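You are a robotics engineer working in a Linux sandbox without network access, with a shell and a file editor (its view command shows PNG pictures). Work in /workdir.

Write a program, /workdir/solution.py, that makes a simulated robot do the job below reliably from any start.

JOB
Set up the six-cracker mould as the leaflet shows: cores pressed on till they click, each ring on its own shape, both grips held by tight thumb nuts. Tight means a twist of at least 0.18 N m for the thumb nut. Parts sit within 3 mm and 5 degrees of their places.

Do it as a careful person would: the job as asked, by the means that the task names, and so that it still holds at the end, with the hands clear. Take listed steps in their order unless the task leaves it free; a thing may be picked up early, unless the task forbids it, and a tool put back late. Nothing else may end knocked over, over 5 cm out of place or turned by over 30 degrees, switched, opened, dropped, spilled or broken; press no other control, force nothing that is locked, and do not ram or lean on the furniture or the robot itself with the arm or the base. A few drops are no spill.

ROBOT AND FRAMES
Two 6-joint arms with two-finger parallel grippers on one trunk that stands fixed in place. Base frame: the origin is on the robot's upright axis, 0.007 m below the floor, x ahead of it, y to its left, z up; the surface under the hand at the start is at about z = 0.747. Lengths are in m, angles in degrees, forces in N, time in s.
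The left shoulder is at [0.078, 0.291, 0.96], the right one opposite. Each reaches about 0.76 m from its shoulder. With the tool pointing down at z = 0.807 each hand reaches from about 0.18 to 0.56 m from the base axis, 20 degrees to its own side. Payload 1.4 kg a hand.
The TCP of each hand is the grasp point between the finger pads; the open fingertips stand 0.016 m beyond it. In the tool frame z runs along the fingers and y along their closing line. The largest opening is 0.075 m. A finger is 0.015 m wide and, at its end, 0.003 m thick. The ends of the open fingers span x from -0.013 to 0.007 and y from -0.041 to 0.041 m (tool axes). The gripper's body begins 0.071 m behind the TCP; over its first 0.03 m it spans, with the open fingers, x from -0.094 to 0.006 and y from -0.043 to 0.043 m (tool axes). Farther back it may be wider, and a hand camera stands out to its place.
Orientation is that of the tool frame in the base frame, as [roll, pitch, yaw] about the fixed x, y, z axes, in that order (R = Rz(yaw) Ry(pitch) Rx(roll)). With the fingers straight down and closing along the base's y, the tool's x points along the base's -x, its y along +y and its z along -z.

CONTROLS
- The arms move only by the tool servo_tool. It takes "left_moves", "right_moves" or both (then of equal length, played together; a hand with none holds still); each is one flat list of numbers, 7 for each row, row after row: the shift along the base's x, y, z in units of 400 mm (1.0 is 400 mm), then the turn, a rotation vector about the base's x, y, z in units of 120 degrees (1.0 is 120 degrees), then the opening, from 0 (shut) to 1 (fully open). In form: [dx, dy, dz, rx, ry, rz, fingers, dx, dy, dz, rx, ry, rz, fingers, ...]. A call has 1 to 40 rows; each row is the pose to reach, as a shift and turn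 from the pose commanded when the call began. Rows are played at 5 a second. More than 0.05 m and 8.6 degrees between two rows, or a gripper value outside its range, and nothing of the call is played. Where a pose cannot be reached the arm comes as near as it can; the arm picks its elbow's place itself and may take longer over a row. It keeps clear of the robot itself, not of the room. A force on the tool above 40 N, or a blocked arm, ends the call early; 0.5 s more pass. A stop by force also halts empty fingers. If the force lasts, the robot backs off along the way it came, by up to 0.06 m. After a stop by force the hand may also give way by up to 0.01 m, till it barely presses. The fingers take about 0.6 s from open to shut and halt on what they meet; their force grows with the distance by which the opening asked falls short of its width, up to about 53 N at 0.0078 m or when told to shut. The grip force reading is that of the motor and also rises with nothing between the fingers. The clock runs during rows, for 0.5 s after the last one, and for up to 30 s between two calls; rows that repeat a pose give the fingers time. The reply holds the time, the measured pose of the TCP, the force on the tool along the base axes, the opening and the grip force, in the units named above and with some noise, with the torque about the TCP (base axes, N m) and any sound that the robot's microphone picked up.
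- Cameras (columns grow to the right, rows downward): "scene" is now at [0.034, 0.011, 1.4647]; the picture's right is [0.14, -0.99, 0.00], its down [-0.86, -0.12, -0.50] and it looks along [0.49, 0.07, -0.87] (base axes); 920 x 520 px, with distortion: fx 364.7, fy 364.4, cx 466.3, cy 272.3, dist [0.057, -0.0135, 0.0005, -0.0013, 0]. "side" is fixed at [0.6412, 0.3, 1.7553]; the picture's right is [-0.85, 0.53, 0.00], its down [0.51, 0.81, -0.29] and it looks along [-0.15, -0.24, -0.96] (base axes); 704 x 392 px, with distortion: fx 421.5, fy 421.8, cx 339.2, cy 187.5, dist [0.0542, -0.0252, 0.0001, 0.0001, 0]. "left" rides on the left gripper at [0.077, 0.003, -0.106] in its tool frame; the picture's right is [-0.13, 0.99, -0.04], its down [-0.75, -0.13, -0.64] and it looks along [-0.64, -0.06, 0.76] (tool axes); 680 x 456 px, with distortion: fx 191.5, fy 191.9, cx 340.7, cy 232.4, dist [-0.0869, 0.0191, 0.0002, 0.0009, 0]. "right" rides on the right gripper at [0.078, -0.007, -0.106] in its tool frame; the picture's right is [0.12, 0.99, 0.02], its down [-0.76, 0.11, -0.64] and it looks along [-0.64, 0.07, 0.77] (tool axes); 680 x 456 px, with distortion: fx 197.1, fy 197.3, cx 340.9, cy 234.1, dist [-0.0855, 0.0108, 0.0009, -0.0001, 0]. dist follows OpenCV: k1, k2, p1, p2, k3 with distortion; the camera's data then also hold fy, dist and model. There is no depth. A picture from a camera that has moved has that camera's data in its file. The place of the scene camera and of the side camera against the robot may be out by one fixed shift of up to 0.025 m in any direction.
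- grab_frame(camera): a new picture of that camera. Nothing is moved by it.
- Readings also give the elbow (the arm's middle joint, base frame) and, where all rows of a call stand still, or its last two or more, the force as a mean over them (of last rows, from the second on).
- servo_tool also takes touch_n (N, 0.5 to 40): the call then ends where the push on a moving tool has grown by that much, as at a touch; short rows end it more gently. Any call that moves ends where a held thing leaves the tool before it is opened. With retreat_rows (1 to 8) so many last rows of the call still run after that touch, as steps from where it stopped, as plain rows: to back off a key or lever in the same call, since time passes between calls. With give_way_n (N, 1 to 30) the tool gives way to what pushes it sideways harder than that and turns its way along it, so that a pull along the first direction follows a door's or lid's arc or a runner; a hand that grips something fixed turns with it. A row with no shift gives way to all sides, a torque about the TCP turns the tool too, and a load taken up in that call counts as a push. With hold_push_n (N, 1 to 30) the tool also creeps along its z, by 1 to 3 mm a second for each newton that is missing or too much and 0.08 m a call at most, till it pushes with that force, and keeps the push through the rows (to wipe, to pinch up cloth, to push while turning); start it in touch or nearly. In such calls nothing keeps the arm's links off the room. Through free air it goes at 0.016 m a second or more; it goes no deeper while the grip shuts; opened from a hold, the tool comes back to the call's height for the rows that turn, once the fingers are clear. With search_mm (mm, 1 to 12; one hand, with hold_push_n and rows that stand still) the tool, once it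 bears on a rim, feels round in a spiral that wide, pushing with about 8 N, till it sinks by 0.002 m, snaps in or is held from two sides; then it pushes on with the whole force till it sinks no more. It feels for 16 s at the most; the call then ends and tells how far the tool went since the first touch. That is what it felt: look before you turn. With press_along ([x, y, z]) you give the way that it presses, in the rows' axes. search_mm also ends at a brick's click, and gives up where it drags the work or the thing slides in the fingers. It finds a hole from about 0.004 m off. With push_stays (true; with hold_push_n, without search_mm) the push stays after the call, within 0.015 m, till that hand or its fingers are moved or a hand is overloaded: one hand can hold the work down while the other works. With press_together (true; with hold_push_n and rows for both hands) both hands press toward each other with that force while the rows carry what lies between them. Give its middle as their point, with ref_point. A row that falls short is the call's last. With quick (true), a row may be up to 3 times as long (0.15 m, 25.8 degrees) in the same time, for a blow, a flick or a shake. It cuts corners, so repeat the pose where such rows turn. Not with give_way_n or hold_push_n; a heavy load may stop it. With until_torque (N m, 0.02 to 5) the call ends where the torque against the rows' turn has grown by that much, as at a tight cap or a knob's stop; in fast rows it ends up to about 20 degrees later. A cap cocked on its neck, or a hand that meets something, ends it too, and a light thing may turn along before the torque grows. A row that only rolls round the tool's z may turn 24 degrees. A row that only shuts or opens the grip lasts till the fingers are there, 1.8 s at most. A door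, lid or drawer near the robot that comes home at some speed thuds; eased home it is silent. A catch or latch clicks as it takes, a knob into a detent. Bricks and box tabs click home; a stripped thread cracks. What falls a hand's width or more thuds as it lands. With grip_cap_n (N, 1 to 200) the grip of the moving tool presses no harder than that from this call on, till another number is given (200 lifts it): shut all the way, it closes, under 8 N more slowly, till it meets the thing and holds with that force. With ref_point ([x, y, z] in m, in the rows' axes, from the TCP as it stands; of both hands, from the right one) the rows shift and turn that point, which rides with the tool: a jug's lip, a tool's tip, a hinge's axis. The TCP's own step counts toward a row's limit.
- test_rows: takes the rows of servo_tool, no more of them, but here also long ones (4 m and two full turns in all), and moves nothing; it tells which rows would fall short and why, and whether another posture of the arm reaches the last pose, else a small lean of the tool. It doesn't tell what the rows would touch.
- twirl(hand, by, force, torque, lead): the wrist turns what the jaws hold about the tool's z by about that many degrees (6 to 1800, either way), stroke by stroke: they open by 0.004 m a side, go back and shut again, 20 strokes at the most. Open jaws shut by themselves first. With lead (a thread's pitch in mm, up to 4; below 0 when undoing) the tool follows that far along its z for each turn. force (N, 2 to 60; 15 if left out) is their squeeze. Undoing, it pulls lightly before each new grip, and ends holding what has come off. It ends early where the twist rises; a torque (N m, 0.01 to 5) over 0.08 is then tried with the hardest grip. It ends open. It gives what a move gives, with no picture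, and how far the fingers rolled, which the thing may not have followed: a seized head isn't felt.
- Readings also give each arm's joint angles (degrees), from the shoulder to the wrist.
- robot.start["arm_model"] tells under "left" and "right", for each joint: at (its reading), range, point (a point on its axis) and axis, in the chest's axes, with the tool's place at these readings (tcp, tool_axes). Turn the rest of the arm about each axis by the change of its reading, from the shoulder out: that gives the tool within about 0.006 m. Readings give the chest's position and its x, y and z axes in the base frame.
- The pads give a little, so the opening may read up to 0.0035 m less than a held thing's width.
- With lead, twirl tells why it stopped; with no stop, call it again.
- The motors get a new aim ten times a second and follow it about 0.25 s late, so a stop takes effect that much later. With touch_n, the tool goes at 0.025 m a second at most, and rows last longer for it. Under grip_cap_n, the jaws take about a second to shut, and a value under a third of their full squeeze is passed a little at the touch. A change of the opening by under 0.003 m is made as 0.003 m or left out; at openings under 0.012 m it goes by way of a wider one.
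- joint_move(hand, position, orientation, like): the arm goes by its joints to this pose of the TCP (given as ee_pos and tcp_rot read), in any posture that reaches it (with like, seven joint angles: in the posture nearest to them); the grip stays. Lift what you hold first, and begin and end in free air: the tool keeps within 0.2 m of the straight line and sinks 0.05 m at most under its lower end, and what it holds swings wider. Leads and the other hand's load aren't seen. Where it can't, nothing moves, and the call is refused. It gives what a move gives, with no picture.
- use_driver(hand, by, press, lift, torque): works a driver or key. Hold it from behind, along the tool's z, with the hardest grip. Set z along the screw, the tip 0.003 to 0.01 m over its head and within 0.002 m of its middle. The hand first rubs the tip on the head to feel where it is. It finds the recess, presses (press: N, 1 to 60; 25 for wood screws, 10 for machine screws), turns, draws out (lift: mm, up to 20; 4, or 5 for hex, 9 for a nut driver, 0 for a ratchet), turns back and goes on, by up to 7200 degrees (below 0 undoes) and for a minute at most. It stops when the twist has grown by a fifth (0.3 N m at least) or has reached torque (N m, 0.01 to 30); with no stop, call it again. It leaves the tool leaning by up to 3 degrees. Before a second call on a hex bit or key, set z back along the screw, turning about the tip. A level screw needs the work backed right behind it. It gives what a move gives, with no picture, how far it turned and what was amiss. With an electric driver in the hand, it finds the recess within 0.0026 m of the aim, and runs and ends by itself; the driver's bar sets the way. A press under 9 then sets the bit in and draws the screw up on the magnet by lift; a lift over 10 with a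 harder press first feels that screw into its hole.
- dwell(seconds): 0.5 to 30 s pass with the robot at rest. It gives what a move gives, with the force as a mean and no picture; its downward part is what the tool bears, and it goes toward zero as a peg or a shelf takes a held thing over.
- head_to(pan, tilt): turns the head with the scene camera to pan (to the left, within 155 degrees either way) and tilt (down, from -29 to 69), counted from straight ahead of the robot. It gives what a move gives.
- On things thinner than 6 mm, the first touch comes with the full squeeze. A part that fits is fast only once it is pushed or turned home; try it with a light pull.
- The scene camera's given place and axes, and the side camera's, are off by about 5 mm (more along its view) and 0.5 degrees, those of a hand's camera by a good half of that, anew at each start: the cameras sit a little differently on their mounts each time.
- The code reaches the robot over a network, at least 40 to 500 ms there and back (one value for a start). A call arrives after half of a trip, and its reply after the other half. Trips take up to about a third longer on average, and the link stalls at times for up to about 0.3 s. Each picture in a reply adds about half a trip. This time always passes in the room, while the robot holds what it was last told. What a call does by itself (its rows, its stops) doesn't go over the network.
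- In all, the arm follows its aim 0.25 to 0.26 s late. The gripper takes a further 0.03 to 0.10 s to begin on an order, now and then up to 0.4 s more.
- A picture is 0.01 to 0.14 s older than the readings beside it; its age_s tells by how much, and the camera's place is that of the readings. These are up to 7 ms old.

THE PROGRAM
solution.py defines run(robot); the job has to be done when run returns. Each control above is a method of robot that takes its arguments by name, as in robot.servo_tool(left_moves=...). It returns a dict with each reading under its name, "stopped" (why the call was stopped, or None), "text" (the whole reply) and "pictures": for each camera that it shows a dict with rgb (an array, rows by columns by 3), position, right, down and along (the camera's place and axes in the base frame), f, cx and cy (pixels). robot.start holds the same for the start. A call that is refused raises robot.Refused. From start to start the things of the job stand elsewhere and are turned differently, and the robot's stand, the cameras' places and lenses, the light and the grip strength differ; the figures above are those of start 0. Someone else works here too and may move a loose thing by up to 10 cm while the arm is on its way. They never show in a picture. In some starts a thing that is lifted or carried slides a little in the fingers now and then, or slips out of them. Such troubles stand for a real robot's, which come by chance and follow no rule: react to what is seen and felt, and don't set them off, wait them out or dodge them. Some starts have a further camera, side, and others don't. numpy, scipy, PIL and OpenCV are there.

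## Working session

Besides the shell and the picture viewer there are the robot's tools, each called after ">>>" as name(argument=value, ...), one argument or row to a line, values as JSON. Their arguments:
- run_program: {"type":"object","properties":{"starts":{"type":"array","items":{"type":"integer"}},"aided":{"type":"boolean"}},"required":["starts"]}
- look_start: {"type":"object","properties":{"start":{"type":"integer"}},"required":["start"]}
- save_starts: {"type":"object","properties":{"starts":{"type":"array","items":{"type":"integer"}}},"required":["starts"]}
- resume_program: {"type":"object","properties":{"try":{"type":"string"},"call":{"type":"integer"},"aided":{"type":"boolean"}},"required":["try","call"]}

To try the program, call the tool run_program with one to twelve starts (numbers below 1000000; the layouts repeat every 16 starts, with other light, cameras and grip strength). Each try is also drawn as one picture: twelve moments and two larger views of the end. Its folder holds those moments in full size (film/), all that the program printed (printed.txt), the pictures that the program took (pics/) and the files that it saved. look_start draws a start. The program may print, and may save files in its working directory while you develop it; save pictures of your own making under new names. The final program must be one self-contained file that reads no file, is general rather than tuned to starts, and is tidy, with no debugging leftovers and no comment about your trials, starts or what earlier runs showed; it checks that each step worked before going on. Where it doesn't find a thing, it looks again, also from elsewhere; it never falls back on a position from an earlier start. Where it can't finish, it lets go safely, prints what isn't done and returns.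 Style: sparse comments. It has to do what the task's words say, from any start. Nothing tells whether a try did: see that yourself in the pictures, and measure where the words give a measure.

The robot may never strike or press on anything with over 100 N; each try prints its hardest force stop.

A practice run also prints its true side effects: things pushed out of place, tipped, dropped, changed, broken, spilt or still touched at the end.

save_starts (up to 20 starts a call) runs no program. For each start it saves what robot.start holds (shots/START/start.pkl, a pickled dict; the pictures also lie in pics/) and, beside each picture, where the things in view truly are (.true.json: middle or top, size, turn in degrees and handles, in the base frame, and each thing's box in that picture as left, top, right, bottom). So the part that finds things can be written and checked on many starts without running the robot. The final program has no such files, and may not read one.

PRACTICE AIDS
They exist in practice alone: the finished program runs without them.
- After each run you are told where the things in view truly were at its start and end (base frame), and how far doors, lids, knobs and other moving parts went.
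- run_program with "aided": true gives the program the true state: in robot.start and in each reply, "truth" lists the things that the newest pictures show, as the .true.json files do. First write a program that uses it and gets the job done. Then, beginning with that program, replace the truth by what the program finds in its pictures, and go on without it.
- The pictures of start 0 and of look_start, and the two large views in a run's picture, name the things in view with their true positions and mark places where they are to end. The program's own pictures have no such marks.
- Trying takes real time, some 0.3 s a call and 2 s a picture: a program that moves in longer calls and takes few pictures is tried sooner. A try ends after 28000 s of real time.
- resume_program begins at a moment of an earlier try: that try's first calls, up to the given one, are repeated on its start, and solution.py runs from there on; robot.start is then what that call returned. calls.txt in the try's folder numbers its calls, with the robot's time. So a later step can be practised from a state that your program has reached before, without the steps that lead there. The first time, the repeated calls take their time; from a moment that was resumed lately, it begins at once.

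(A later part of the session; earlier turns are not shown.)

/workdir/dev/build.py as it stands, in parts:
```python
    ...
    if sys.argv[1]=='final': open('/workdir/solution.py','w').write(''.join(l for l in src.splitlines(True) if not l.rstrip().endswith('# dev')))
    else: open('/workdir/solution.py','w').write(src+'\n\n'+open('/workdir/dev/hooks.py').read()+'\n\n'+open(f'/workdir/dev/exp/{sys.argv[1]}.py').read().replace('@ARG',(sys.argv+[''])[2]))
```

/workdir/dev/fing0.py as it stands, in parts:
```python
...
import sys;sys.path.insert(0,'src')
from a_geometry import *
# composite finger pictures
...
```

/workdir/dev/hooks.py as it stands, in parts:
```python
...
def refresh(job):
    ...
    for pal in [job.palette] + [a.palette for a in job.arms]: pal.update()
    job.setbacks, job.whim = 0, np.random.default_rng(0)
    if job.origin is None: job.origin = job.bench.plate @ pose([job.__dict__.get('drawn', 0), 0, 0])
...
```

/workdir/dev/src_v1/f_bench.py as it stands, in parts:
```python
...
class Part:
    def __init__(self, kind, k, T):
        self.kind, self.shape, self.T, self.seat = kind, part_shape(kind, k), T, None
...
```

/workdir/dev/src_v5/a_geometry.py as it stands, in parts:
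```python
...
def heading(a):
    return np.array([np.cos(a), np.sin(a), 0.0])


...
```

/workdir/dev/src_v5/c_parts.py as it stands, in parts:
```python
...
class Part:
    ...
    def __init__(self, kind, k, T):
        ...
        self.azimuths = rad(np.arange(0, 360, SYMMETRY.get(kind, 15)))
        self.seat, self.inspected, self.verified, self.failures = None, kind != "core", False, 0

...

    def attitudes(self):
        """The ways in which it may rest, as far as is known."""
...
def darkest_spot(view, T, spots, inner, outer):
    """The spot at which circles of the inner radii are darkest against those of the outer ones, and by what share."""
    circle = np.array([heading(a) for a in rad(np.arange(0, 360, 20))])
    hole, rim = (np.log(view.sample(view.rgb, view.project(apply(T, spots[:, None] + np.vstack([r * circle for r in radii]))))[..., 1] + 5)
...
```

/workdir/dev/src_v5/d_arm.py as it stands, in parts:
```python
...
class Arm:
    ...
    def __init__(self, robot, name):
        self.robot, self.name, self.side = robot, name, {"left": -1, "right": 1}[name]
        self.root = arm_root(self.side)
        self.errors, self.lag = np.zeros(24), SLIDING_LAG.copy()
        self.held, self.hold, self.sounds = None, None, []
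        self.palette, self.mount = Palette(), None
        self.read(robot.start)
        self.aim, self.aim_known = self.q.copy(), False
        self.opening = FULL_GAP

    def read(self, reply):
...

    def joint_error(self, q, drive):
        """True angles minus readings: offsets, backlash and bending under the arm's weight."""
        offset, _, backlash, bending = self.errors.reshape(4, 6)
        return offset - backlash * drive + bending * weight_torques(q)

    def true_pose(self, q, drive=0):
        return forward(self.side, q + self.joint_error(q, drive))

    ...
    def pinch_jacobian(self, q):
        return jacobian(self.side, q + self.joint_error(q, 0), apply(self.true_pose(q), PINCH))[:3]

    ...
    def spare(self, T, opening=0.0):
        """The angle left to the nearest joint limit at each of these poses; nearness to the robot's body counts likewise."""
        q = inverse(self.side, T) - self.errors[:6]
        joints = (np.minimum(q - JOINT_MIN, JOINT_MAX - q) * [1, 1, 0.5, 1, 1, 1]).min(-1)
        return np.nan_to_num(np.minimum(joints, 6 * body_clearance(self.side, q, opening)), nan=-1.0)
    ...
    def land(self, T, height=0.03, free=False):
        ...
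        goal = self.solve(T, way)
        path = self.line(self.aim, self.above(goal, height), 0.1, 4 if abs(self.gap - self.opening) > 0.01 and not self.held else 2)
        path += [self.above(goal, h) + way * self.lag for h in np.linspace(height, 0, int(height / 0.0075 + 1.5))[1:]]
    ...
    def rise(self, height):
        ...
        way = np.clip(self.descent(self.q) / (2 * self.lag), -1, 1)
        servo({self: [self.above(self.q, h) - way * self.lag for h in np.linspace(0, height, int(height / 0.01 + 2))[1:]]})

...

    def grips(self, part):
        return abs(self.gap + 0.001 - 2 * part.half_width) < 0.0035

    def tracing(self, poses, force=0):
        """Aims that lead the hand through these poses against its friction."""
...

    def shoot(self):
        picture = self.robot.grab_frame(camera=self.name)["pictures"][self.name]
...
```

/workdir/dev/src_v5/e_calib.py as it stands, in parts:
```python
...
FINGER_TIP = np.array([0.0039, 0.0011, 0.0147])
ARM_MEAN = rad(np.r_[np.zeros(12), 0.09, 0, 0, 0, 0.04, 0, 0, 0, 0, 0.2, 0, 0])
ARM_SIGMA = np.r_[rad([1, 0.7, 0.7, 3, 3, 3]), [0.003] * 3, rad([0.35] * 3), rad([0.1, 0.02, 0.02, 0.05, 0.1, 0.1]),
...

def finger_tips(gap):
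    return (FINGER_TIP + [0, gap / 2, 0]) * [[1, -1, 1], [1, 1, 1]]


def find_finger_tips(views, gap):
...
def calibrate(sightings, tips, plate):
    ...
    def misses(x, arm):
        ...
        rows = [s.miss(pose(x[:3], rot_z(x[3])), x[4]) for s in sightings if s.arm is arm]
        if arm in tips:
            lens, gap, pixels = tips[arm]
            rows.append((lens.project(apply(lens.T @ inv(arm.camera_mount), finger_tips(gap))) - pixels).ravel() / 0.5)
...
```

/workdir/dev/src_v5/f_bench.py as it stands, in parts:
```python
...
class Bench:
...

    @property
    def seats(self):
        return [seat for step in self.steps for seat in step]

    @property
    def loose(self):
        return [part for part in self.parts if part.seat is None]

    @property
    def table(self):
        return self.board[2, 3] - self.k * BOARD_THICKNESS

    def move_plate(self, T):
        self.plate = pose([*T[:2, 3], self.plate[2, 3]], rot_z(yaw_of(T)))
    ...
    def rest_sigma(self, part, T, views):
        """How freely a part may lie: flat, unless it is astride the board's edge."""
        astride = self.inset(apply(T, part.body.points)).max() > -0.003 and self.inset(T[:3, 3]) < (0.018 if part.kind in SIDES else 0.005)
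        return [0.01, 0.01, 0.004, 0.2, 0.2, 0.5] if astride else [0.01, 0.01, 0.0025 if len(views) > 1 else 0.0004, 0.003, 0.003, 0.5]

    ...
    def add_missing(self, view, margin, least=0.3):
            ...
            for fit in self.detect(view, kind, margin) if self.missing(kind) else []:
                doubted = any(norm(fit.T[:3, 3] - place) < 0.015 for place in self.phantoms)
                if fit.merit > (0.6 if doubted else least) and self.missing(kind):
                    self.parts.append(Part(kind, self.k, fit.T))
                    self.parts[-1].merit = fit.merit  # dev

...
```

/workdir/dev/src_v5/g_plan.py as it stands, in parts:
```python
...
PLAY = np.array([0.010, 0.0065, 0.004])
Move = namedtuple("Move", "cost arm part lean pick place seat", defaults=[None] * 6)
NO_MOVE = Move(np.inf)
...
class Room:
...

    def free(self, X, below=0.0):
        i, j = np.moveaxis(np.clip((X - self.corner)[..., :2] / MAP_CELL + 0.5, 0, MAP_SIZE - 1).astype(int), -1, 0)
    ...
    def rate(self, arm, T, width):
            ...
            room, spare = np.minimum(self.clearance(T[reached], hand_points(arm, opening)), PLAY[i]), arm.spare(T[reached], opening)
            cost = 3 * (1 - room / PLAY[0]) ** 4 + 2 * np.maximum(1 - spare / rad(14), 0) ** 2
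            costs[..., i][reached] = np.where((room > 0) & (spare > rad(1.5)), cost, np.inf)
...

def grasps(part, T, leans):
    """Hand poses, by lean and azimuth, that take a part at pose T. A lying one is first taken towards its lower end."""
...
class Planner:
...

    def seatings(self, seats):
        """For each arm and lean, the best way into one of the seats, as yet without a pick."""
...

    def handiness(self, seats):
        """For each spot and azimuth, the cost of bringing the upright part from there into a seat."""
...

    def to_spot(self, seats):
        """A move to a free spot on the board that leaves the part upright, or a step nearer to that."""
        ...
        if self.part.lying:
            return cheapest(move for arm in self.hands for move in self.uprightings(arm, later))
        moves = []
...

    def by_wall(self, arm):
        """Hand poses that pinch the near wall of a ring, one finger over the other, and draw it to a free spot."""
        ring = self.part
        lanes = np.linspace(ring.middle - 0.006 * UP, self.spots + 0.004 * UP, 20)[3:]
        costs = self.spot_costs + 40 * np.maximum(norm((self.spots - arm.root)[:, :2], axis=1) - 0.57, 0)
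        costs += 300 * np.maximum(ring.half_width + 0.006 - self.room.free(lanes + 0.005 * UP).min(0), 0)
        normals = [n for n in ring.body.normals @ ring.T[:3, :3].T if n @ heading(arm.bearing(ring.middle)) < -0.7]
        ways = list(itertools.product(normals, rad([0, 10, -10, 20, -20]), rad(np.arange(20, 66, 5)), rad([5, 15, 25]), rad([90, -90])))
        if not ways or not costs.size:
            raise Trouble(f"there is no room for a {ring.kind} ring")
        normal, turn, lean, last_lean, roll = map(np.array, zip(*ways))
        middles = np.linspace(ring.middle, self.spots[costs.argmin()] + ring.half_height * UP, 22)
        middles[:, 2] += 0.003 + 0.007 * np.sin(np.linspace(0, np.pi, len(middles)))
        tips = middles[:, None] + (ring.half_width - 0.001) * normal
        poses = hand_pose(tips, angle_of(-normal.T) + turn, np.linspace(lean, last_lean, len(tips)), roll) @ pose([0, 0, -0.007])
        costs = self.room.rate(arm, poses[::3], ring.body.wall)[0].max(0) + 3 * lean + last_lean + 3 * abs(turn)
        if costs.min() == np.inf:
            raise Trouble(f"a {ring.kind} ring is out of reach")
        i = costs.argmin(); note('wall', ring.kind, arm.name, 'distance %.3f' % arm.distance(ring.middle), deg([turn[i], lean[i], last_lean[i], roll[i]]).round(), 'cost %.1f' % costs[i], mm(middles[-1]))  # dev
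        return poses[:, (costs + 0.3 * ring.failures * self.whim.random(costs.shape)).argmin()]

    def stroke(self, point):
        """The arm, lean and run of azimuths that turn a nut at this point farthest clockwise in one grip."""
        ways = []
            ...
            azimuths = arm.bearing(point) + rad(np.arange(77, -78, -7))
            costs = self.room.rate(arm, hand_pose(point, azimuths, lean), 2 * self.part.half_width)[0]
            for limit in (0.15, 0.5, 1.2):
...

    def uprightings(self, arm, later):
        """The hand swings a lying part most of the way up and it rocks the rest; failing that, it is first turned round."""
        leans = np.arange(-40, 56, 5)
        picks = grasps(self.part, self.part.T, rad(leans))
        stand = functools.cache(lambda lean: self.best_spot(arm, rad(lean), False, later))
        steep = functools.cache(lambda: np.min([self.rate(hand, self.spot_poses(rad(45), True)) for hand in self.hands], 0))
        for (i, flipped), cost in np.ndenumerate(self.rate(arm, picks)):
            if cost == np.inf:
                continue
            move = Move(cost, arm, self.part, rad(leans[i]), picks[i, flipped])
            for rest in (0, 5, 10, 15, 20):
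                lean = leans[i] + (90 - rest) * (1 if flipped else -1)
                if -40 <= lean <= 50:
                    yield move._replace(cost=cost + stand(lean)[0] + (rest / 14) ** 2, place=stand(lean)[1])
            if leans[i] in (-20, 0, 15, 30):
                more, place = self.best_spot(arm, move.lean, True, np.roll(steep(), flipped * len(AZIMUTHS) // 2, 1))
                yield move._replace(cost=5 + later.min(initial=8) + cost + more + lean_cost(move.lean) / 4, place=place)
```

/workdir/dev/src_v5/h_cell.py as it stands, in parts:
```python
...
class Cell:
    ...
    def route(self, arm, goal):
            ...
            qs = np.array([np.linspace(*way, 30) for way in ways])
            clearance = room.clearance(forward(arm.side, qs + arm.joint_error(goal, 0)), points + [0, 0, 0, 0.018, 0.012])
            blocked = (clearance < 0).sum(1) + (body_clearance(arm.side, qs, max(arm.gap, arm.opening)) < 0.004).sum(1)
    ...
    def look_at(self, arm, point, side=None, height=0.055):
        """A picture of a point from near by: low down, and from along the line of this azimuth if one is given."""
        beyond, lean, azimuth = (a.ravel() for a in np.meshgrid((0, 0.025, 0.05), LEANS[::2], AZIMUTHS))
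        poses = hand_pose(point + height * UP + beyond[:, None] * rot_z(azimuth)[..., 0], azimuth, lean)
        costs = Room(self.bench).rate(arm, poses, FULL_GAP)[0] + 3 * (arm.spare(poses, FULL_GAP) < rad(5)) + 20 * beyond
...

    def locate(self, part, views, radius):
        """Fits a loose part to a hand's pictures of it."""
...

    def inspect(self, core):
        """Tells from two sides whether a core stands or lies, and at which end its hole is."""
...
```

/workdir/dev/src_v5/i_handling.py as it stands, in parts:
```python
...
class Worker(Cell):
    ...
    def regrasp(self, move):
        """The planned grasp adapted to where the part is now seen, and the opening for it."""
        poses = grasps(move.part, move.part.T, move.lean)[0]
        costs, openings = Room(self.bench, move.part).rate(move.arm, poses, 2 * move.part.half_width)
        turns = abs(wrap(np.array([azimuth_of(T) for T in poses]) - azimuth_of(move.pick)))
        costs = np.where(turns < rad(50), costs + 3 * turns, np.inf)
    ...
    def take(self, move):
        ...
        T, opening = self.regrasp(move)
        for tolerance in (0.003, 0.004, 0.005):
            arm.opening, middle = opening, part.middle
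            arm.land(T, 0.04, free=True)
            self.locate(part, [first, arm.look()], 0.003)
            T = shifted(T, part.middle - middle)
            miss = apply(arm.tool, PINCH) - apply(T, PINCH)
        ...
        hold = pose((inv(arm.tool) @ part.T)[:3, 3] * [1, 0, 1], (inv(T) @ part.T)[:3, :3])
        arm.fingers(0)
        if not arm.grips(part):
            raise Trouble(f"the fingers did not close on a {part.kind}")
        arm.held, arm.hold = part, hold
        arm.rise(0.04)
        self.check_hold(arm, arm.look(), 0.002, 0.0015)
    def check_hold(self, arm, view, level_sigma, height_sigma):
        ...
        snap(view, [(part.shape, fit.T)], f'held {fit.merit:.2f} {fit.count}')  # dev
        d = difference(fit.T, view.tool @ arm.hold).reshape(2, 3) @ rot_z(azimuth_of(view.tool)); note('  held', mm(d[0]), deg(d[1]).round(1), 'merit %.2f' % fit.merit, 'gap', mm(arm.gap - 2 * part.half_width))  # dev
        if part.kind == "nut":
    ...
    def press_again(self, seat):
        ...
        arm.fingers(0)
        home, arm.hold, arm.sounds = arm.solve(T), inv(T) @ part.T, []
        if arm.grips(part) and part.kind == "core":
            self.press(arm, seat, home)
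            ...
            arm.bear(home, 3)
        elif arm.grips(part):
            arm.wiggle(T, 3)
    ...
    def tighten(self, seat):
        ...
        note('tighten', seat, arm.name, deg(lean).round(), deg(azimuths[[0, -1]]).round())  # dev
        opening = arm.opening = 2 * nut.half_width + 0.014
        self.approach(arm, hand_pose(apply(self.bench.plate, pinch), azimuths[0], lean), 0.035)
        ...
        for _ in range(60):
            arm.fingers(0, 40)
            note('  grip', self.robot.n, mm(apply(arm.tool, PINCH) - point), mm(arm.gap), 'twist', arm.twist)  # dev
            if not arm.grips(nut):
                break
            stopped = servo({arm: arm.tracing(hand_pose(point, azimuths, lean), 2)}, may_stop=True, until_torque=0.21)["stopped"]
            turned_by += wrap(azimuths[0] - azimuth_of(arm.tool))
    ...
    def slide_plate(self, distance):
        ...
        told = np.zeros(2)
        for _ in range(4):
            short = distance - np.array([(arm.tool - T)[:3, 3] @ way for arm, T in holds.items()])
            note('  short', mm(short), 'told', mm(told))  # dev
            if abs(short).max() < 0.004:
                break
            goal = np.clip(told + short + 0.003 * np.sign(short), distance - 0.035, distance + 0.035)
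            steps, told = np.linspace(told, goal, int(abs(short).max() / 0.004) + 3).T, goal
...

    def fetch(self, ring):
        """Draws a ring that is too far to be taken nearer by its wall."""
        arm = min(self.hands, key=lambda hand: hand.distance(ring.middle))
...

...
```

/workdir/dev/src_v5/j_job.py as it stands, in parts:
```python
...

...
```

View /workdir/dev/t.png

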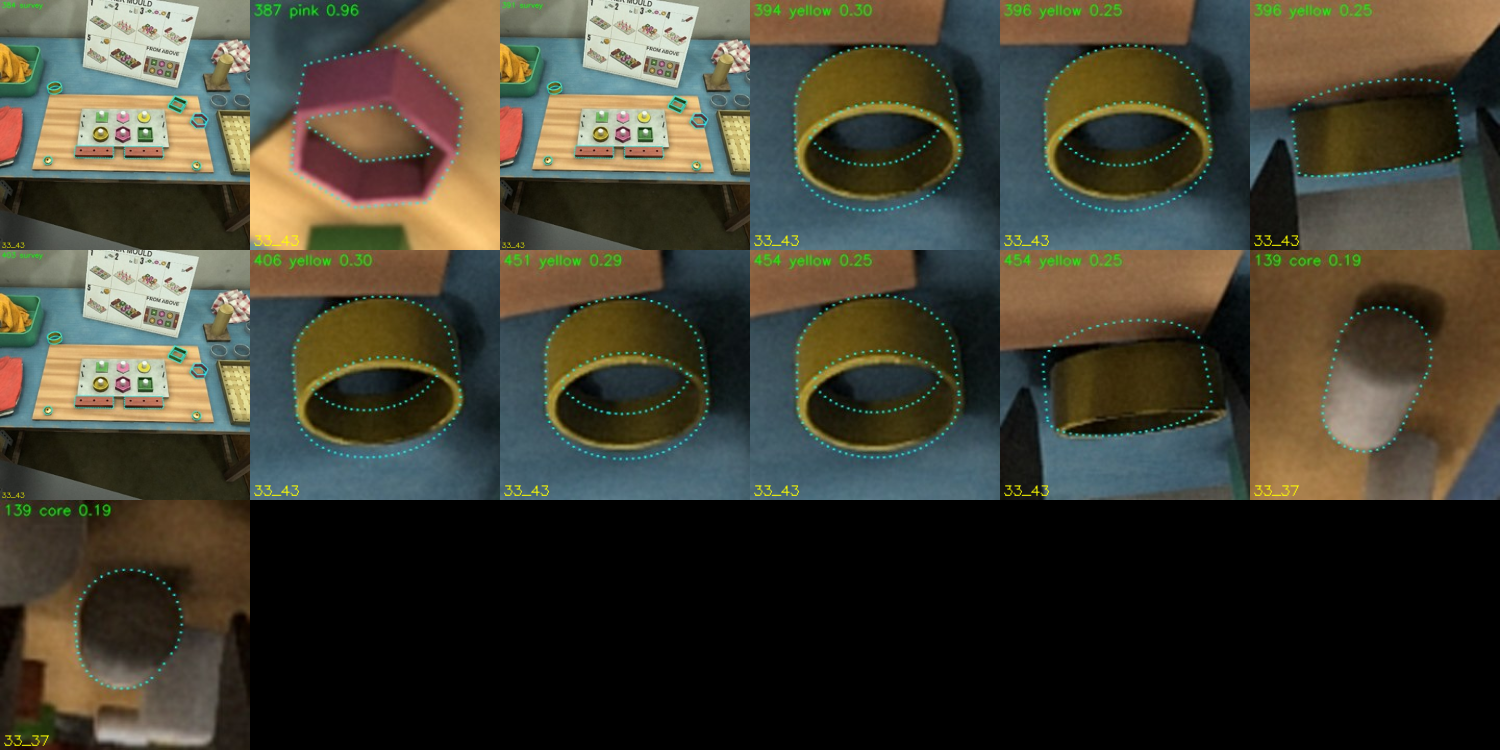

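```bash
cd /workdir && cat dev/ed.py && cat > dev/e40.py <<'EOF'
from ed import *
# ---- arm: footing, clasp, rise lead-in
sub('d_arm','''        self.root = arm_root(self.side)
        self.errors, self.lag = np.zeros(24), SLIDING_LAG.copy()
''','''        self.errors, self.lag = np.zeros(30), SLIDING_LAG.copy()
''')
sub('d_arm','''        self.aim, self.aim_known = self.q.copy(), False
        self.opening = FULL_GAP
''','''        self.first_q, self.aim, self.aim_known = self.q, self.q.copy(), False
        self.opening = self.width = FULL_GAP
''')
sub('d_arm','''    def joint_error(self, q, drive):
        """True angles minus readings: offsets, backlash and bending under the arm's weight."""
        offset, _, backlash, bending = self.errors.reshape(4, 6)
''','''    @property
    def root(self):
        return arm_root(self.side) + self.errors[24:27]

    @property
    def footing(self):
        """How the arm as a whole sits off its place on the trunk."""
        return pose(self.root, rot(self.errors[27:])) @ pose(-arm_root(self.side))

    def joint_error(self, q, drive):
        """True angles minus readings: offsets, backlash and bending under the arm's weight."""
        offset, _, backlash, bending, _ = self.errors.reshape(5, 6)
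''')
sub('d_arm','''        return forward(self.side, q + self.joint_error(q, drive))''','''        return self.footing @ forward(self.side, q + self.joint_error(q, drive))''')
sub('d_arm','''        return jacobian(self.side, q + self.joint_error(q, 0), apply(self.true_pose(q), PINCH))[:3]''','''        q = q + self.joint_error(q, 0)
        return jacobian(self.side, q, apply(forward(self.side, q), PINCH))[:3]''')
sub('d_arm','''        q = inverse(self.side, T) - self.errors[:6]''','''        q = inverse(self.side, inv(self.footing) @ T) - self.errors[:6]''')
sub('d_arm','''        q = inverse(self.side, T)
        return q -''','''        q = inverse(self.side, inv(self.footing) @ T)
        return q -''')
sub('d_arm','''0.1, 4 if abs(self.gap - self.opening) > 0.01 and not self.held else 2)''','''0.1, 2)''')
sub('d_arm','''        servo({self: [self.above(self.q, h) - way * self.lag for h in np.linspace(0, height, int(height / 0.01 + 2))[1:]]})''',
'''        path = [self.above(self.q, h) - way * self.lag for h in np.linspace(0, height, int(height / 0.01 + 2))[1:]]
        servo({self: self.line(self.aim, path[0]) + path[1:]})''')
sub('d_arm','''    def grips(self, part):
        return abs(self.gap + 0.001 - 2 * part.half_width) < 0.0035

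''','')
sub('d_arm','''    def shoot(self):''','''    @property
    def gripping(self):
        return self.gap > 0.0004 and abs(self.gap + 0.001 - self.width) < 0.0035

    def clasp(self, width, force=200):
        """Shuts the fingers and tells whether they met something of this width."""
        self.width = width
        self.fingers(0, force)
        return self.gripping

    def shoot(self):''')
sub('h_cell','''room.clearance(forward(arm.side, qs + arm.joint_error(goal, 0)), points''','''room.clearance(arm.footing @ forward(arm.side, qs + arm.joint_error(goal, 0)), points''')
# ---- calibration
between('e_calib','ARM_MEAN = ','\n\n\ndef finger_tips','''# An arm's errors, six each: joint offsets, the camera's mount, backlash, bending and the arm's footing.
ARM_MEAN = rad(np.r_[np.zeros(12), 0.09, 0, 0, 0, 0.04, 0, 0, 0, 0, 0.26, 0, 0, np.zeros(6)])
ARM_SIGMA = np.r_[rad([0.7, 0.4, 0.4, 3, 3, 3]), [0.003] * 3, rad([0.35] * 3), rad([0.1, 0.02, 0.02, 0.05, 0.1, 0.1]),
                  rad([0.001, 0.02, 0.05, 0.1, 0.15, 0.001]), [0.015] * 3, rad([0.4, 0.4, 0.001])]''')
sub('e_calib','''        if arm in tips:
            lens''','''        rows.append((arm.true_pose(arm.first_q) - forward(arm.side, arm.first_q))[:3, 3] / 0.003)
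        if arm in tips:
            lens''')
# ---- parts, bench
sub('c_parts','''    def attitudes(self):''','''    def width(self, by_ends=False):
        return 2 * (self.half_height if by_ends else self.half_width)

    def distance(self, point):
        point = apply(inv(self.T), point)
        return max(*(self.body.normals @ point - self.body.offsets), abs(point[2]) - self.half_height)

    def attitudes(self):''')
between('f_bench','''        """How freely a part may lie''','''        return [0.01, 0.01, 0.004''','''        """How freely a part may lie: flat, unless it is astride the board's edge or a ring that has slid off that."""
        inset = self.inset(T[:3, 3])
        astride = inset < 0.018 if part.kind in SIDES else inset < 0.005 and self.inset(apply(T, part.body.points)).max() > -0.003
''')
sub('f_bench','''                doubted = any(norm(fit.T[:3, 3] - place) < 0.015 for place in self.phantoms)
                if fit.merit > (0.6 if doubted else least) and self.missing(kind):
                    self.parts.append(Part(kind, self.k, fit.T))
''','''                doubts = sum(norm(fit.T[:3, 3] - place) < 0.015 for place in self.phantoms)
                if fit.merit > (0.6 if doubts else least) and self.missing(kind):
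                    self.parts.append(Part(kind, self.k, fit.T, doubts))
''')
sub('c_parts','def __init__(self, kind, k, T):','def __init__(self, kind, k, T, failures=0):')
sub('c_parts','kind != "core", False, 0','kind != "core", False, failures')
EOF
cd dev && python3 e40.py && grep -n -A6 "^FINGER_TIP" src/e_calib.py | cut -c1-100; grep -n -B2 -A6 "def rest_sigma" src/f_bench.py | cut -c1-120
```

```text
def sub(f,a,b,n=1):
    f='/workdir/dev/src/'+f+'.py'; s=open(f).read(); assert a in s,(f,a); assert n!=1 or s.count(a)==1,('many',f,a); open(f,'w').write(s.replace(a,b))
def between(f,a,z,b):
    f='/workdir/dev/src/'+f+'.py'; s=open(f).read(); i=s.index(a); j=s.index(z,i) if z else len(s); open(f,'w').write(s[:i]+b+s[j:])
5:FINGER_TIP = np.array([0.0039, 0.0011, 0.0147])
6-# An arm's errors, six each: joint offsets, the camera's mount, backlash, bending and the arm's fo
7-ARM_MEAN = rad(np.r_[np.zeros(12), 0.09, 0, 0, 0, 0.04, 0, 0, 0, 0, 0.26, 0, 0, np.zeros(6)])
8-ARM_SIGMA = np.r_[rad([0.7, 0.4, 0.4, 3, 3, 3]), [0.003] * 3, rad([0.35] * 3), rad([0.1, 0.02, 0.0
9-                  rad([0.001, 0.02, 0.05, 0.1, 0.15, 0.001]), [0.015] * 3, rad([0.4, 0.4, 0.001])]
10-
11-
156-        return pose(view.on_level(pixel, level + height)[0], R)
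157-
158:    def rest_sigma(self, part, T, views):
159-        """How freely a part may lie: flat, unless it is astride the board's edge or a ring that has slid off that."
160-        inset = self.inset(T[:3, 3])
161-        astride = inset < 0.018 if part.kind in SIDES else inset < 0.005 and self.inset(apply(T, part.body.points)).
162-        return [0.01, 0.01, 0.004, 0.2, 0.2, 0.5] if astride else [0.01, 0.01, 0.0025 if len(views) > 1 else 0.0004,
163-
164-    def match(self, views, part, pixel, radius):
```

```bash
cd /workdir && cat > dev/e41.py <<'EOF'
from ed import *
sub('g_plan','''Move = namedtuple("Move", "cost arm part lean pick place seat", defaults=[None] * 6)''','''WALL_OPENING = 0.023
Move = namedtuple("Move", "cost arm part lean pick place seat by_ends", defaults=[None] * 7)''')
sub('g_plan','''cost = 3 * (1 - room / PLAY[0]) ** 4 + 2''','''cost = 3 * (1 - room / PLAY[0]) ** 4 + 5 * np.maximum(1 - room / 0.003, 0) + 2''')
between('g_plan','def grasps(','    def seatings(','''def grasps(part, T, leans, by_ends=False):
    """Hand poses, by lean and azimuth, that take a part at pose T. A lying one is first taken towards its lower end."""
    leans, along = np.reshape(leans, (-1, 1)), angle_of(T[:, 2])
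    if abs(T[2, 2]) >= 0.5:
        level = T if T[2, 2] > 0 else T @ pose(R=rot_x(np.pi))
        return level @ hand_pose(part.pinch, part.azimuths, leans)
    point = T[:3, 3] + np.maximum(tip_drop(leans) + 0.0012 - part.half_width, 0)[..., None] * UP
    if by_ends:
        aside = np.outer([0, 0.004, -0.004] * 2, heading(along + np.pi / 2))
        return hand_pose(point + aside + 0.0015 * UP, along + np.repeat([np.pi / 2, -np.pi / 2], 3), leans)
    return hand_pose(point + 0.002 * T[:3, 2], along + np.array([np.pi, 0]), leans)


def wall_pose(point, azimuth, lean, roll, opening=0.0):
    """The hand, rolled onto its side, with the tip of its lower finger at a point."""
    return hand_pose(point, azimuth, lean, roll) @ pose([0.004, np.sign(roll) * opening / 2, -0.007])


class Planner:
    """The ways to move one part, as things lie now. It is not put down near a part that is to be shunned."""

    def __init__(self, bench, hands, part, shunned=None):
        self.bench, self.hands, self.part, self.shunned, self.room = bench, hands, part, shunned, Room(bench, part)
        xs, ys = (np.arange(-half + 0.024, half - 0.02, 0.016) for half in bench.board_half)
        spots = apply(bench.board, list(itertools.product(xs, ys, [0])))
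        around = self.space(spots) - part.half_width
        good = (around > 0.011) & ~bench.in_lane(spots, part) & (norm((spots - part.middle)[:, :2], axis=1) > 0.02 * (part.failures > 0))
        self.spots = spots[good]
        self.spot_costs = 2 * np.maximum(1 - around[good] / 0.045, 0) ** 2 + norm(self.spots - part.middle, axis=1)
        self.whim, self.rate_spots = np.random.default_rng(part.failures), functools.cache(self.rate_spots)

    def space(self, X):
        """The free board round these points."""
        space = np.minimum(self.room.free(X + 0.003 * UP), self.bench.inset(X))
        return np.minimum(space, norm(X - self.shunned.middle, axis=-1) - self.shunned.half_width - 0.04) if self.shunned else space

    def rate(self, arm, T, by_ends=False):
        """After failures some chance enters, so that another way gets tried."""
        costs = self.room.rate(arm, T, self.part.width(by_ends))[0]
        return costs + 0.5 * min(self.part.failures, 3) * self.whim.random(costs.shape)

    def best_by_lean(self, arm, T, leans):
        poses = grasps(self.part, T, leans)
        ahead = poses[..., 1, 1] * np.cos(arm.bearing(T[:3, 3])) - poses[..., 0, 1] * np.sin(arm.bearing(T[:3, 3]))
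        costs = self.rate(arm, poses) + 0.3 * (1 - ahead)
        return costs.min(1), poses[np.arange(len(poses)), costs.argmin(1)]

''')
between('g_plan','    def handiness(','    def to_spot(','''    def rate_spots(self, arm, lean, lying, by_ends=False):
        return self.rate(arm, self.spot_poses(lean, lying), by_ends)

    def handiness(self, seats):
        """For each spot and azimuth, the cost of bringing the upright part from there into a seat."""
        seatings = sorted(self.seatings(seats), key=lambda move: move.cost)
        takers = [move for arm in self.hands for move in [m for m in seatings if m.arm is arm][:2]]
        takers = takers or [Move(0, arm, lean=rad(40)) for arm in self.hands]
        costs = np.min([move.cost + self.rate_spots(move.arm, move.lean, False) for move in takers], 0)
        return np.min([np.roll(costs, int(round(a / AZIMUTHS[1])), 1) for a in self.part.azimuths], 0)

    def best_spot(self, arm, lean, lying, later=0, by_ends=False):
        costs = self.rate_spots(arm, lean, lying, by_ends) + later + self.spot_costs[:, None]
        if self.part.kind == "grip":
            axis = self.spots[:, None, None] + np.linspace(-0.055, 0.055, 7)[:, None] * heading(AZIMUTHS)[:, None]
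            costs[self.space(axis).min(-1) < 0.024] = np.inf
        return (costs.min(), self.spot_poses(lean, lying).reshape(-1, 4, 4)[costs.argmin()]) if costs.size else (np.inf, None)

''')
sub('g_plan','''for move in self.uprightings(arm, later))''','''for move in (*self.uprightings(arm, later), *self.turnings(arm, later)))''')
between('g_plan','    def by_wall(','    def stroke(','''    def by_wall(self, arm):
        """How to take a ring by its near wall: the hand's pose open and shut, the ring's pose in it, and where to put it down."""
        ring, ways = self.part, []
        turn, lean, height = grid(rad([0, 10, -10, 20, -20]), rad(np.arange(20, 66, 5)), (0.005, 0.009, 0.013))
        for normal, roll in itertools.product(ring.body.normals, rad([90, -90])):
            ahead, foot = -ring.T[:3, :3] @ normal, ring.half_width * normal - ring.half_height * UP
            if ahead @ heading(arm.bearing(ring.middle)) > 0.65:
                tips, azimuth = apply(ring.T, foot) + height[:, None] * UP, angle_of(ahead) + turn
                picks = wall_pose(tips - 0.005 * ahead, azimuth, lean, roll, WALL_OPENING)
                costs = self.room.rate(arm, picks, WALL_OPENING - 2 * PLAY[-1])[0] + 3 * lean + 3 * abs(turn) + 200 * height
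                i = (costs + 0.3 * ring.failures * self.whim.random(costs.shape)).argmin()
                shut = wall_pose(tips[i] - 0.002 * UP, azimuth[i], lean[i], roll)
                ways.append((costs[i], roll, picks[i], shut, inv(wall_pose(foot + height[i] * UP, angle_of(-normal), 0, roll))))
        cost, roll, *poses = min(ways, key=lambda way: way[0], default=(np.inf, 0))
        spot, azimuth, lean = grid(range(len(self.spots)), AZIMUTHS, rad([0, 10, 20]))
        places = wall_pose(self.spots[spot] + 0.005 * UP - ring.half_width * heading(azimuth), azimuth, lean, roll)
        costs = cost + self.room.rate(arm, places, ring.body.wall)[0] + self.spot_costs[spot] + 2 * lean
        if costs.min(initial=np.inf) == np.inf:
            raise Trouble(f"a {ring.kind} ring is out of reach")
        note('wall', ring.kind, arm.name, 'distance %.3f' % arm.distance(ring.middle), 'lean', deg([np.pi - tilt_of(poses[0]), lean[costs.argmin()], roll]).round(), 'cost %.1f %.1f' % (cost, costs.min()), mm(places[costs.argmin()][:3, 3]))  # dev
        return *poses, places[costs.argmin()]

''')
between('g_plan','    def uprightings(',None,'''    def uprightings(self, arm, later):
        """The hand swings a lying part most of the way up, and it rocks the rest."""
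        leans = np.arange(-40, 56, 5)
        picks = grasps(self.part, self.part.T, rad(leans))
        stand = functools.cache(lambda lean: self.best_spot(arm, rad(lean), False, later))
        for ((i, flipped), cost), rest in itertools.product(np.ndenumerate(self.rate(arm, picks)), (0, 5, 10, 15, 20)):
            lean = leans[i] + (90 - rest) * (1 if flipped else -1)
            if cost < np.inf and -40 <= lean <= 50:
                yield Move(cost + stand(lean)[0] + (rest / 14) ** 2, arm, self.part, rad(leans[i]), picks[i, flipped], stand(lean)[1])

    def turnings(self, arm, later):
        """A lying part, taken by its sides or by its ends, is laid where it can be stood up next."""
        steep = np.min([self.rate_spots(hand, rad(45), True) for hand in self.hands], 0) + later.min(initial=8) + 3
        for by_ends, lean in itertools.product((False, True), rad([-20, 0, 15, 30, 40])):
            picks = grasps(self.part, self.part.T, lean, by_ends)[0]
            for pick, cost in zip(picks, self.rate(arm, picks, by_ends)):
                if cost < np.inf:
                    turn = azimuth_of(pick) - angle_of(-self.part.T[:, 2])
                    more, place = self.best_spot(arm, lean, True, np.roll(steep, round(turn / AZIMUTHS[1]), 1), by_ends)
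                    off = norm(apply(pick, PINCH) - self.part.middle)
                    yield Move(cost + more + lean_cost(lean) / 4 + 100 * off, arm, self.part, lean, pick, place, None, by_ends)
''')
sub('g_plan','''lean), 2 * self.part.half_width)[0]''','''lean), self.part.width())[0]''')
sub('a_geometry','''    return np.array([np.cos(a), np.sin(a), 0.0])
''','''    return rot_z(a)[..., 0]


def grid(*axes):
    return [values.ravel() for values in np.meshgrid(*axes)]
''')
sub('h_cell','''(a.ravel() for a in np.meshgrid((0, 0.025, 0.05), LEANS[::2], AZIMUTHS))''','''grid((0, 0.025, 0.05), LEANS[::2], AZIMUTHS)''')
sub('h_cell','rot_z(azimuth)[..., 0]','heading(azimuth)')
sub('c_parts','np.array([heading(a) for a in rad(np.arange(0, 360, 20))])','heading(rad(np.arange(0, 360, 20)))')
between('h_cell','    def locate(','    def inspect(','''    def sight(self, part, views, radius):
        """Fits a loose part to a hand's pictures of it; tells whether it shows in them."""
        fit = self.bench.match(views, part, views[0].project(part.middle), radius)
        for view in views: snap(view, [(part.shape, fit.T if fit else part.T)], f'{part.kind} {fit.merit if fit else 0:.2f}')  # dev
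        if fit: note('  locate', part.kind, mm(fit.T[:3, 3] - part.middle), 'tilt %.0f merit %.2f' % (deg(tilt_of(fit.T)), fit.merit))  # dev
        if not fit or fit.merit < 0.26:
            return False
        part.T, part.verified = fit.T, True
        return True

    def locate(self, part, views, radius):
        if not self.sight(part, views, radius):
            self.bench.parts.remove(part)
            self.bench.phantoms.append(part.middle)
            raise Trouble(f"a {part.kind} is not where it was seen")

''')
# handling
sub('i_handling','''        poses = grasps(move.part, move.part.T, move.lean)[0]
        costs, openings = Room(self.bench, move.part).rate(move.arm, poses, 2 * move.part.half_width)
''','''        poses = grasps(move.part, move.part.T, move.lean, move.by_ends)[0]
        costs, openings = Room(self.bench, move.part).rate(move.arm, poses, move.part.width(move.by_ends))
''')
sub('i_handling','''        for tolerance in (0.003, 0.004, 0.005):
            arm.opening, middle = opening, part.middle
            arm.land(T, 0.04, free=True)
            self.locate(part, [first, arm.look()], 0.003)
''','''        arm.fingers(opening)
        for tolerance in (0.003, 0.004, 0.005):
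            middle = part.middle
            arm.land(T, 0.04, free=True)
            self.sight(part, [first, arm.look()], 0.003)
''')
sub('i_handling','''        arm.fingers(0)
        if not arm.grips(part):
            raise Trouble(f"the fingers did not close on a {part.kind}")''','''        if not arm.clasp(part.width(move.by_ends)):
            raise Trouble(f"the fingers did not close on a {part.kind}")''')
sub('i_handling','''        if not arm.grips(part):
            raise Trouble(f"a {part.kind} slipped''','''        if not arm.gripping:
            raise Trouble(f"a {part.kind} slipped''')
sub('i_handling',"mm(arm.gap - 2 * part.half_width)","mm(arm.gap - arm.width)")
sub('i_handling','''        arm.fingers(0)
        home, arm.hold, arm.sounds = arm.solve(T), inv(T) @ part.T, []
        if arm.grips(part) and part.kind == "core":''','''        home, arm.hold, arm.sounds = arm.solve(T), inv(T) @ part.T, []
        if arm.clasp(part.width()) and part.kind == "core":''')
sub('i_handling','elif arm.grips(part):','elif arm.gripping:')
sub('i_handling','2 * nut.half_width + 0.014','nut.width() + 0.014')
sub('i_handling','''            arm.fingers(0, 40)
            note('  grip', self.robot.n, mm(apply(arm.tool, PINCH) - point), mm(arm.gap), 'twist', arm.twist)  # dev
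            if not arm.grips(nut):
                break
''','''            if not arm.clasp(nut.width(), 40):
                break
            note('  grip', self.robot.n, mm(apply(arm.tool, PINCH) - point), mm(arm.gap), 'twist', arm.twist)  # dev
''')
sub('i_handling','''            arm.fingers(0)
            note('slide', mm(distance), arm.name, deg(LEANS[best]).round(), mm(arm.gap), 'board', mm(bench.board[:2, 3]))  # dev
            if abs(arm.gap + 0.001 - bench.k * width) > 0.003:
                raise Trouble("the fingers did not close on the plate")
''','''            note('  at plate', mm(difference(arm.tool, holds[arm])[:3]))  # dev
            if not arm.clasp(bench.k * width):
                raise Trouble("the fingers did not close on the plate")
            note('slide', mm(distance), arm.name, deg(LEANS[best]).round(), mm(arm.gap), 'board', mm(bench.board[:2, 3]))  # dev
''')
sub('i_handling','''            if abs(short).max() < 0.004:
                break
            goal = np.clip(told + short + 0.003 * np.sign(short), distance - 0.035, distance + 0.035)''','''            if short.mean() * np.sign(distance) < 0.007:
                break
            goal = np.clip(told + short * (0.6 if told.any() else 1), distance - 0.035, distance + 0.035)''')
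sub('i_handling','        for _ in range(4):\n            short = distance','        for _ in range(5):\n            short = distance')
between('i_handling','    def fetch(','    def recover(','''    def fetch(self, ring):
        """Takes a ring that is too far to be spanned by its near wall, and puts it down within reach."""
        arm = min(self.hands, key=lambda hand: hand.distance(ring.middle))
        arm.opening = FULL_GAP
        self.approach(arm, Planner(self.bench, self.hands, ring).by_wall(arm)[0], 0, rad(6))
        self.locate(ring, [arm.look()], 0.015)
        astride, shut, hold, place = Planner(self.bench, self.hands, ring).by_wall(arm)
        arm.opening = WALL_OPENING
        self.approach(arm, astride, 0, rad(3.5))
        arm.land(astride, 0.025)
        note('  at wall', mm(difference(arm.tool, astride)[:3])); snap(arm.look(), [(ring.shape, ring.T)], 'wall')  # dev
        arm.bear(arm.solve(shut), 0.5)
        ring.verified = False
        if not arm.clasp(ring.body.wall + 0.001, 30):
            raise Trouble(f"the fingers missed the wall of a {ring.kind} ring")
        note('  wall gap', mm(arm.gap), mm(difference(arm.tool, shut)[:3])); snap(arm.look(), [(ring.shape, arm.tool @ hold)], 'wall')  # dev
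        arm.held, arm.hold = ring, hold
        arm.rise(0.03)
        self.check_hold(arm, arm.look(), 0.003, 0.004)
        self.set_down(arm, place)

''')
sub('i_handling','not part.seat and arm.grips(part):','not part.seat and arm.gripping:')
EOF
cd dev && python3 e41.py && grep -n "grips(\|\bgrid\b" src/*.py | cut -c1-140
```

```text
src/a_geometry.py:69:def grid(*axes):
src/b_vision.py:99:        grid = np.stack(np.meshgrid(axis, axis, indexing="ij"), -1)
src/b_vision.py:103:                t = np.clip((grid - a) @ (b - a) / ((b - a) @ (b - a) + 1e-9), 0, 1)
src/b_vision.py:104:                far[name] = np.minimum(far.get(name, np.inf), norm((grid - a - t[..., None] * (b - a)) * [1.4, 1], axis=
src/b_vision.py:110:        tinge = np.max([grid @ c.mean(0) / norm(c.mean(0)) ** 2 for name, c in self.colours.items() if name != "white"],
src/b_vision.py:150:        grid = pixels.astype(np.float32).reshape(-1, pixels.shape[-2], 2)
src/b_vision.py:151:        if not grid.size:
src/b_vision.py:153:        values = cv2.remap(image, grid, None, cv2.INTER_LINEAR, borderValue=outside)
src/e_calib.py:23:        grid = a + along[:, None, None] * unit + across[:, None] * [-unit[1], unit[0]]
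src/e_calib.py:24:        patch = np.percentile([v.sample(v.rgb, grid)[..., 1] for v in views], 70, axis=0)
src/e_calib.py:31:        found.append(grid[end, int(round(np.nonzero(finger[end - 15:end + 1])[1].mean()))])
src/f_bench.py:127:            grid = np.full((len(steps), 80, 3), self.k * PLATE_FOOT)
src/f_bench.py:128:            grid[..., axis], grid[..., 1 - axis] = steps[:, None] * np.resize(signs, 80), np.linspace(*span, 80)
src/f_bench.py:129:            at = view.project(apply(self.plate, grid))
src/g_plan.py:183:        turn, lean, height = grid(rad([0, 10, -10, 20, -20]), rad(np.arange(20, 66, 5)), (0.005, 0.009, 0.013))
src/g_plan.py:194:        spot, azimuth, lean = grid(range(len(self.spots)), AZIMUTHS, rad([0, 10, 20]))
src/h_cell.py:134:        beyond, lean, azimuth = grid((0, 0.025, 0.05), LEANS[::2], AZIMUTHS)
```

```bash
cd /workdir && sed -i 's/def grid(\*axes)/def mesh(*axes)/' dev/src/a_geometry.py && sed -i 's/= grid(/= mesh(/' dev/src/g_plan.py dev/src/h_cell.py && cat > dev/e42.py <<'EOF'
from ed import *
sub('j_job','def deliver(self, part, seats):','def deliver(self, part, seats, shunned=None):')
sub('j_job','planner = Planner(self.bench, self.hands, part)','planner = Planner(self.bench, self.hands, part, shunned)')
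between('j_job','    def draw_plate(','    def free(','''    def make_room(self, part):
        """Moves one of a part's neighbours away from it; tells whether there was one that could be moved."""
        others = sorted((other for other in self.bench.loose if other is not part), key=lambda other: other.distance(part.middle))
        return any(self.deliver(other, [], part) for other in others if other.distance(part.middle) < part.half_width + 0.04)

    def draw_plate(self):
        """Clears the way for the plate, and once that is clear draws it up."""
        bench = self.bench
        self.sweep()
        parts = [part for part in sorted(bench.loose, key=lambda p: p.failures)
                 if part.kind != "grip" and part.failures < 3 and (bench.in_lane(part.middle, part) or bench.on_brink(part))]
        if not any(self.deliver(part, []) for part in parts) and not any(map(self.make_room, parts)):
            self.slide_plate(-bench.draw)
            bench.draw = 0.0

''')
between('j_job','            return any(self.deliver(other, []) for other in sorted','        return True\n\n    def advance','''            return self.make_room(part)
''')
EOF
cd dev && python3 e42.py && cd .. && python3 - <<'EOF'
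s=open('dev/hooks.py').read()
s=s.replace("    job.setbacks, job.whim = 0","    for a in job.arms: a.errors = np.r_[a.errors, np.zeros(30 - len(a.errors))]; a.__dict__.setdefault('width', 0.075)\n    job.setbacks, job.whim = 0")
open('dev/hooks.py','w').write(s)
EOF
python3 dev/build.py full "{'limit':4200,'troubles':4}"; cat dev/common.py | head -50; ls shots | tr '\n' ' '; python3 - <<'EOF'
import json,glob
f=glob.glob('/workdir/shots/3/pics/*scene*.true.json')[0]
for t in json.load(open(f)) if isinstance(json.load(open(f)),list) else json.load(open(f))['things']: print({k:v for k,v in t.items() if k in('name','centre','size','yaw','tilt')})
EOF
```

```text
import pickle,json,glob,numpy as np,cv2
np.set_printoptions(precision=4,suppress=True,linewidth=160)
def load(s): return pickle.load(open(f'/workdir/shots/{s}/start.pkl','rb'))
def truth(s):
    th={}
    for f in glob.glob(f'/workdir/shots/{s}/pics/*.true.json'):
        for t in json.load(open(f))['things']: th[(t['name'],tuple(t['centre']))]=t
    return [th[k] for k in sorted(th)]
def proj(p,X):
    R=np.array([p['right'],p['down'],p['along']]);c=(X-np.array(p['position']))@R.T
    x=c[...,0]/c[...,2];y=c[...,1]/c[...,2];k1,k2,p1,p2,k3=p['dist'];r=x*x+y*y;g=1+k1*r+k2*r*r+k3*r**3
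    return np.stack([p['f']*(x*g+2*p1*x*y+p2*(r+2*x*x))+p['cx'],p['fy']*(y*g+p1*(r+2*y*y)+2*p2*x*y)+p['cy']],-1)
def ortho(p,z,x0,x1,y0,y1,res):
    xs=np.arange(x1,x0,-res);ys=np.arange(y1,y0,-res)
    X,Y=np.meshgrid(xs,ys,indexing='ij')
    uv=proj(p,np.stack([X,Y,np.full_like(X,z)],-1)).astype(np.float32)
    return cv2.remap(p['rgb'],uv[...,0],uv[...,1],cv2.INTER_CUBIC)
import os
def rundir(r):
    a=str(r).split('_');return sorted(glob.glob(f'/workdir/runs/{int(a[0]):03d}_start'+(a[1] if len(a)>1 else '*')))[0]
def picmap(r):
    run=rundir(r);fs=[f for f in sorted(glob.glob(run+'/pics/*.png'),key=lambda f:int(os.path.basename(f).split('_')[0])) if not os.path.basename(f).startswith('000')]
    ns=[int(l.split()[0]) for l in open(run+'/calls.txt') if 'grab_frame' in l]
    return dict(zip(ns[len(ns)-len(fs):],fs))
def getpic(r,n):
    f=rundir(r)+f'/kept/{n}.pkl'
    if os.path.exists(f):
        p=pickle.load(open(f,'rb'));p['rgb']=cv2.imdecode(p['rgb'],1);return p
    f=picmap(r)[int(n)];p=json.load(open(f[:-4]+'.json'));p['rgb']=cv2.imread(f)[...,::-1].copy()
    for k in('position','right','down','along','dist'): p[k]=np.array(p[k],float)
    p['cam']=f[:-4].split('_')[-1]
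    return p
def pickles(f):
    out=[]
    with open(f,'rb') as h:
        while True:
            try: out.append(pickle.load(h))
            except EOFError: return out
0 1 10 1000 11 12 13 14 15 16 17 18 19 2 20 2001 21 22 23 24 25 26 27 28 29 3 30 31 32 4 48 5 6 7 8 9 {'name': 'round ring', 'centre': [0.686, -0.18, 0.761], 'size': [0.052, 0.052, 0.018], 'yaw': -130.0, 'tilt': 0}
{'name': 'six-sided ring', 'centre': [0.602, 0.283, 0.761], 'size': [0.05, 0.058, 0.018], 'yaw': -54.0, 'tilt': 0}
{'name': 'square ring', 'centre': [0.511, 0.299, 0.761], 'size': [0.048, 0.048, 0.018], 'yaw': 112.0, 'tilt': 0}
{'name': 'round ring', 'centre': [0.451, 0.261, 0.761], 'size': [0.052, 0.052, 0.018], 'yaw': 2.0, 'tilt': 0}
{'name': 'six-sided ring', 'centre': [0.504, -0.207, 0.761], 'size': [0.05, 0.058, 0.018], 'yaw': 128.0, 'tilt': 0}
{'name': 'square ring', 'centre': [0.574, -0.175, 0.761], 'size': [0.048, 0.048, 0.018], 'yaw': -71.0, 'tilt': 0}
{'name': 'wooden grip', 'centre': [0.434, 0.117, 0.761], 'size': [0.12, 0.033, 0.018], 'yaw': 76.0, 'tilt': 0}
{'name': 'wooden grip', 'centre': [0.469, -0.027, 0.761], 'size': [0.12, 0.033, 0.018], 'yaw': 94.0, 'tilt': 0}
{'name': 'mould core', 'centre': [0.367, 0.211, 0.76], 'size': [0.017, 0.017, 0.024], 'yaw': -32.0, 'tilt': 90}
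{'name': 'mould core', 'centre': [0.318, 0.152, 0.751], 'size': [0.017, 0.017, 0.024], 'yaw': 113.0, 'tilt': 90}
{'name': 'mould core', 'centre': [0.365, 0.048, 0.764], 'size': [0.017, 0.017, 0.024], 'yaw': -99.0, 'tilt': 0}
{'name': 'mould core', 'centre': [0.378, 0.014, 0.764], 'size': [0.017, 0.017, 0.024], 'yaw': -105.0, 'tilt': 0}
{'name': 'mould core', 'centre': [0.383, -0.1, 0.76], 'size': [0.017, 0.017, 0.024], 'yaw': -16.0, 'tilt': 90}
{'name': 'mould core', 'centre': [0.407, -0.144, 0.76], 'size': [0.017, 0.017, 0.024], 'yaw': 12.0, 'tilt': 90}
{'name': 'thumb nut', 'centre': [0.389, 0.255, 0.759], 'size': [0.024, 0.024, 0.014], 'yaw': 93.0, 'tilt': 0}
{'name': 'thumb nut', 'centre': [0.43, -0.159, 0.759], 'size': [0.024, 0.024, 0.014], 'yaw': -57.0, 'tilt': 0}
```

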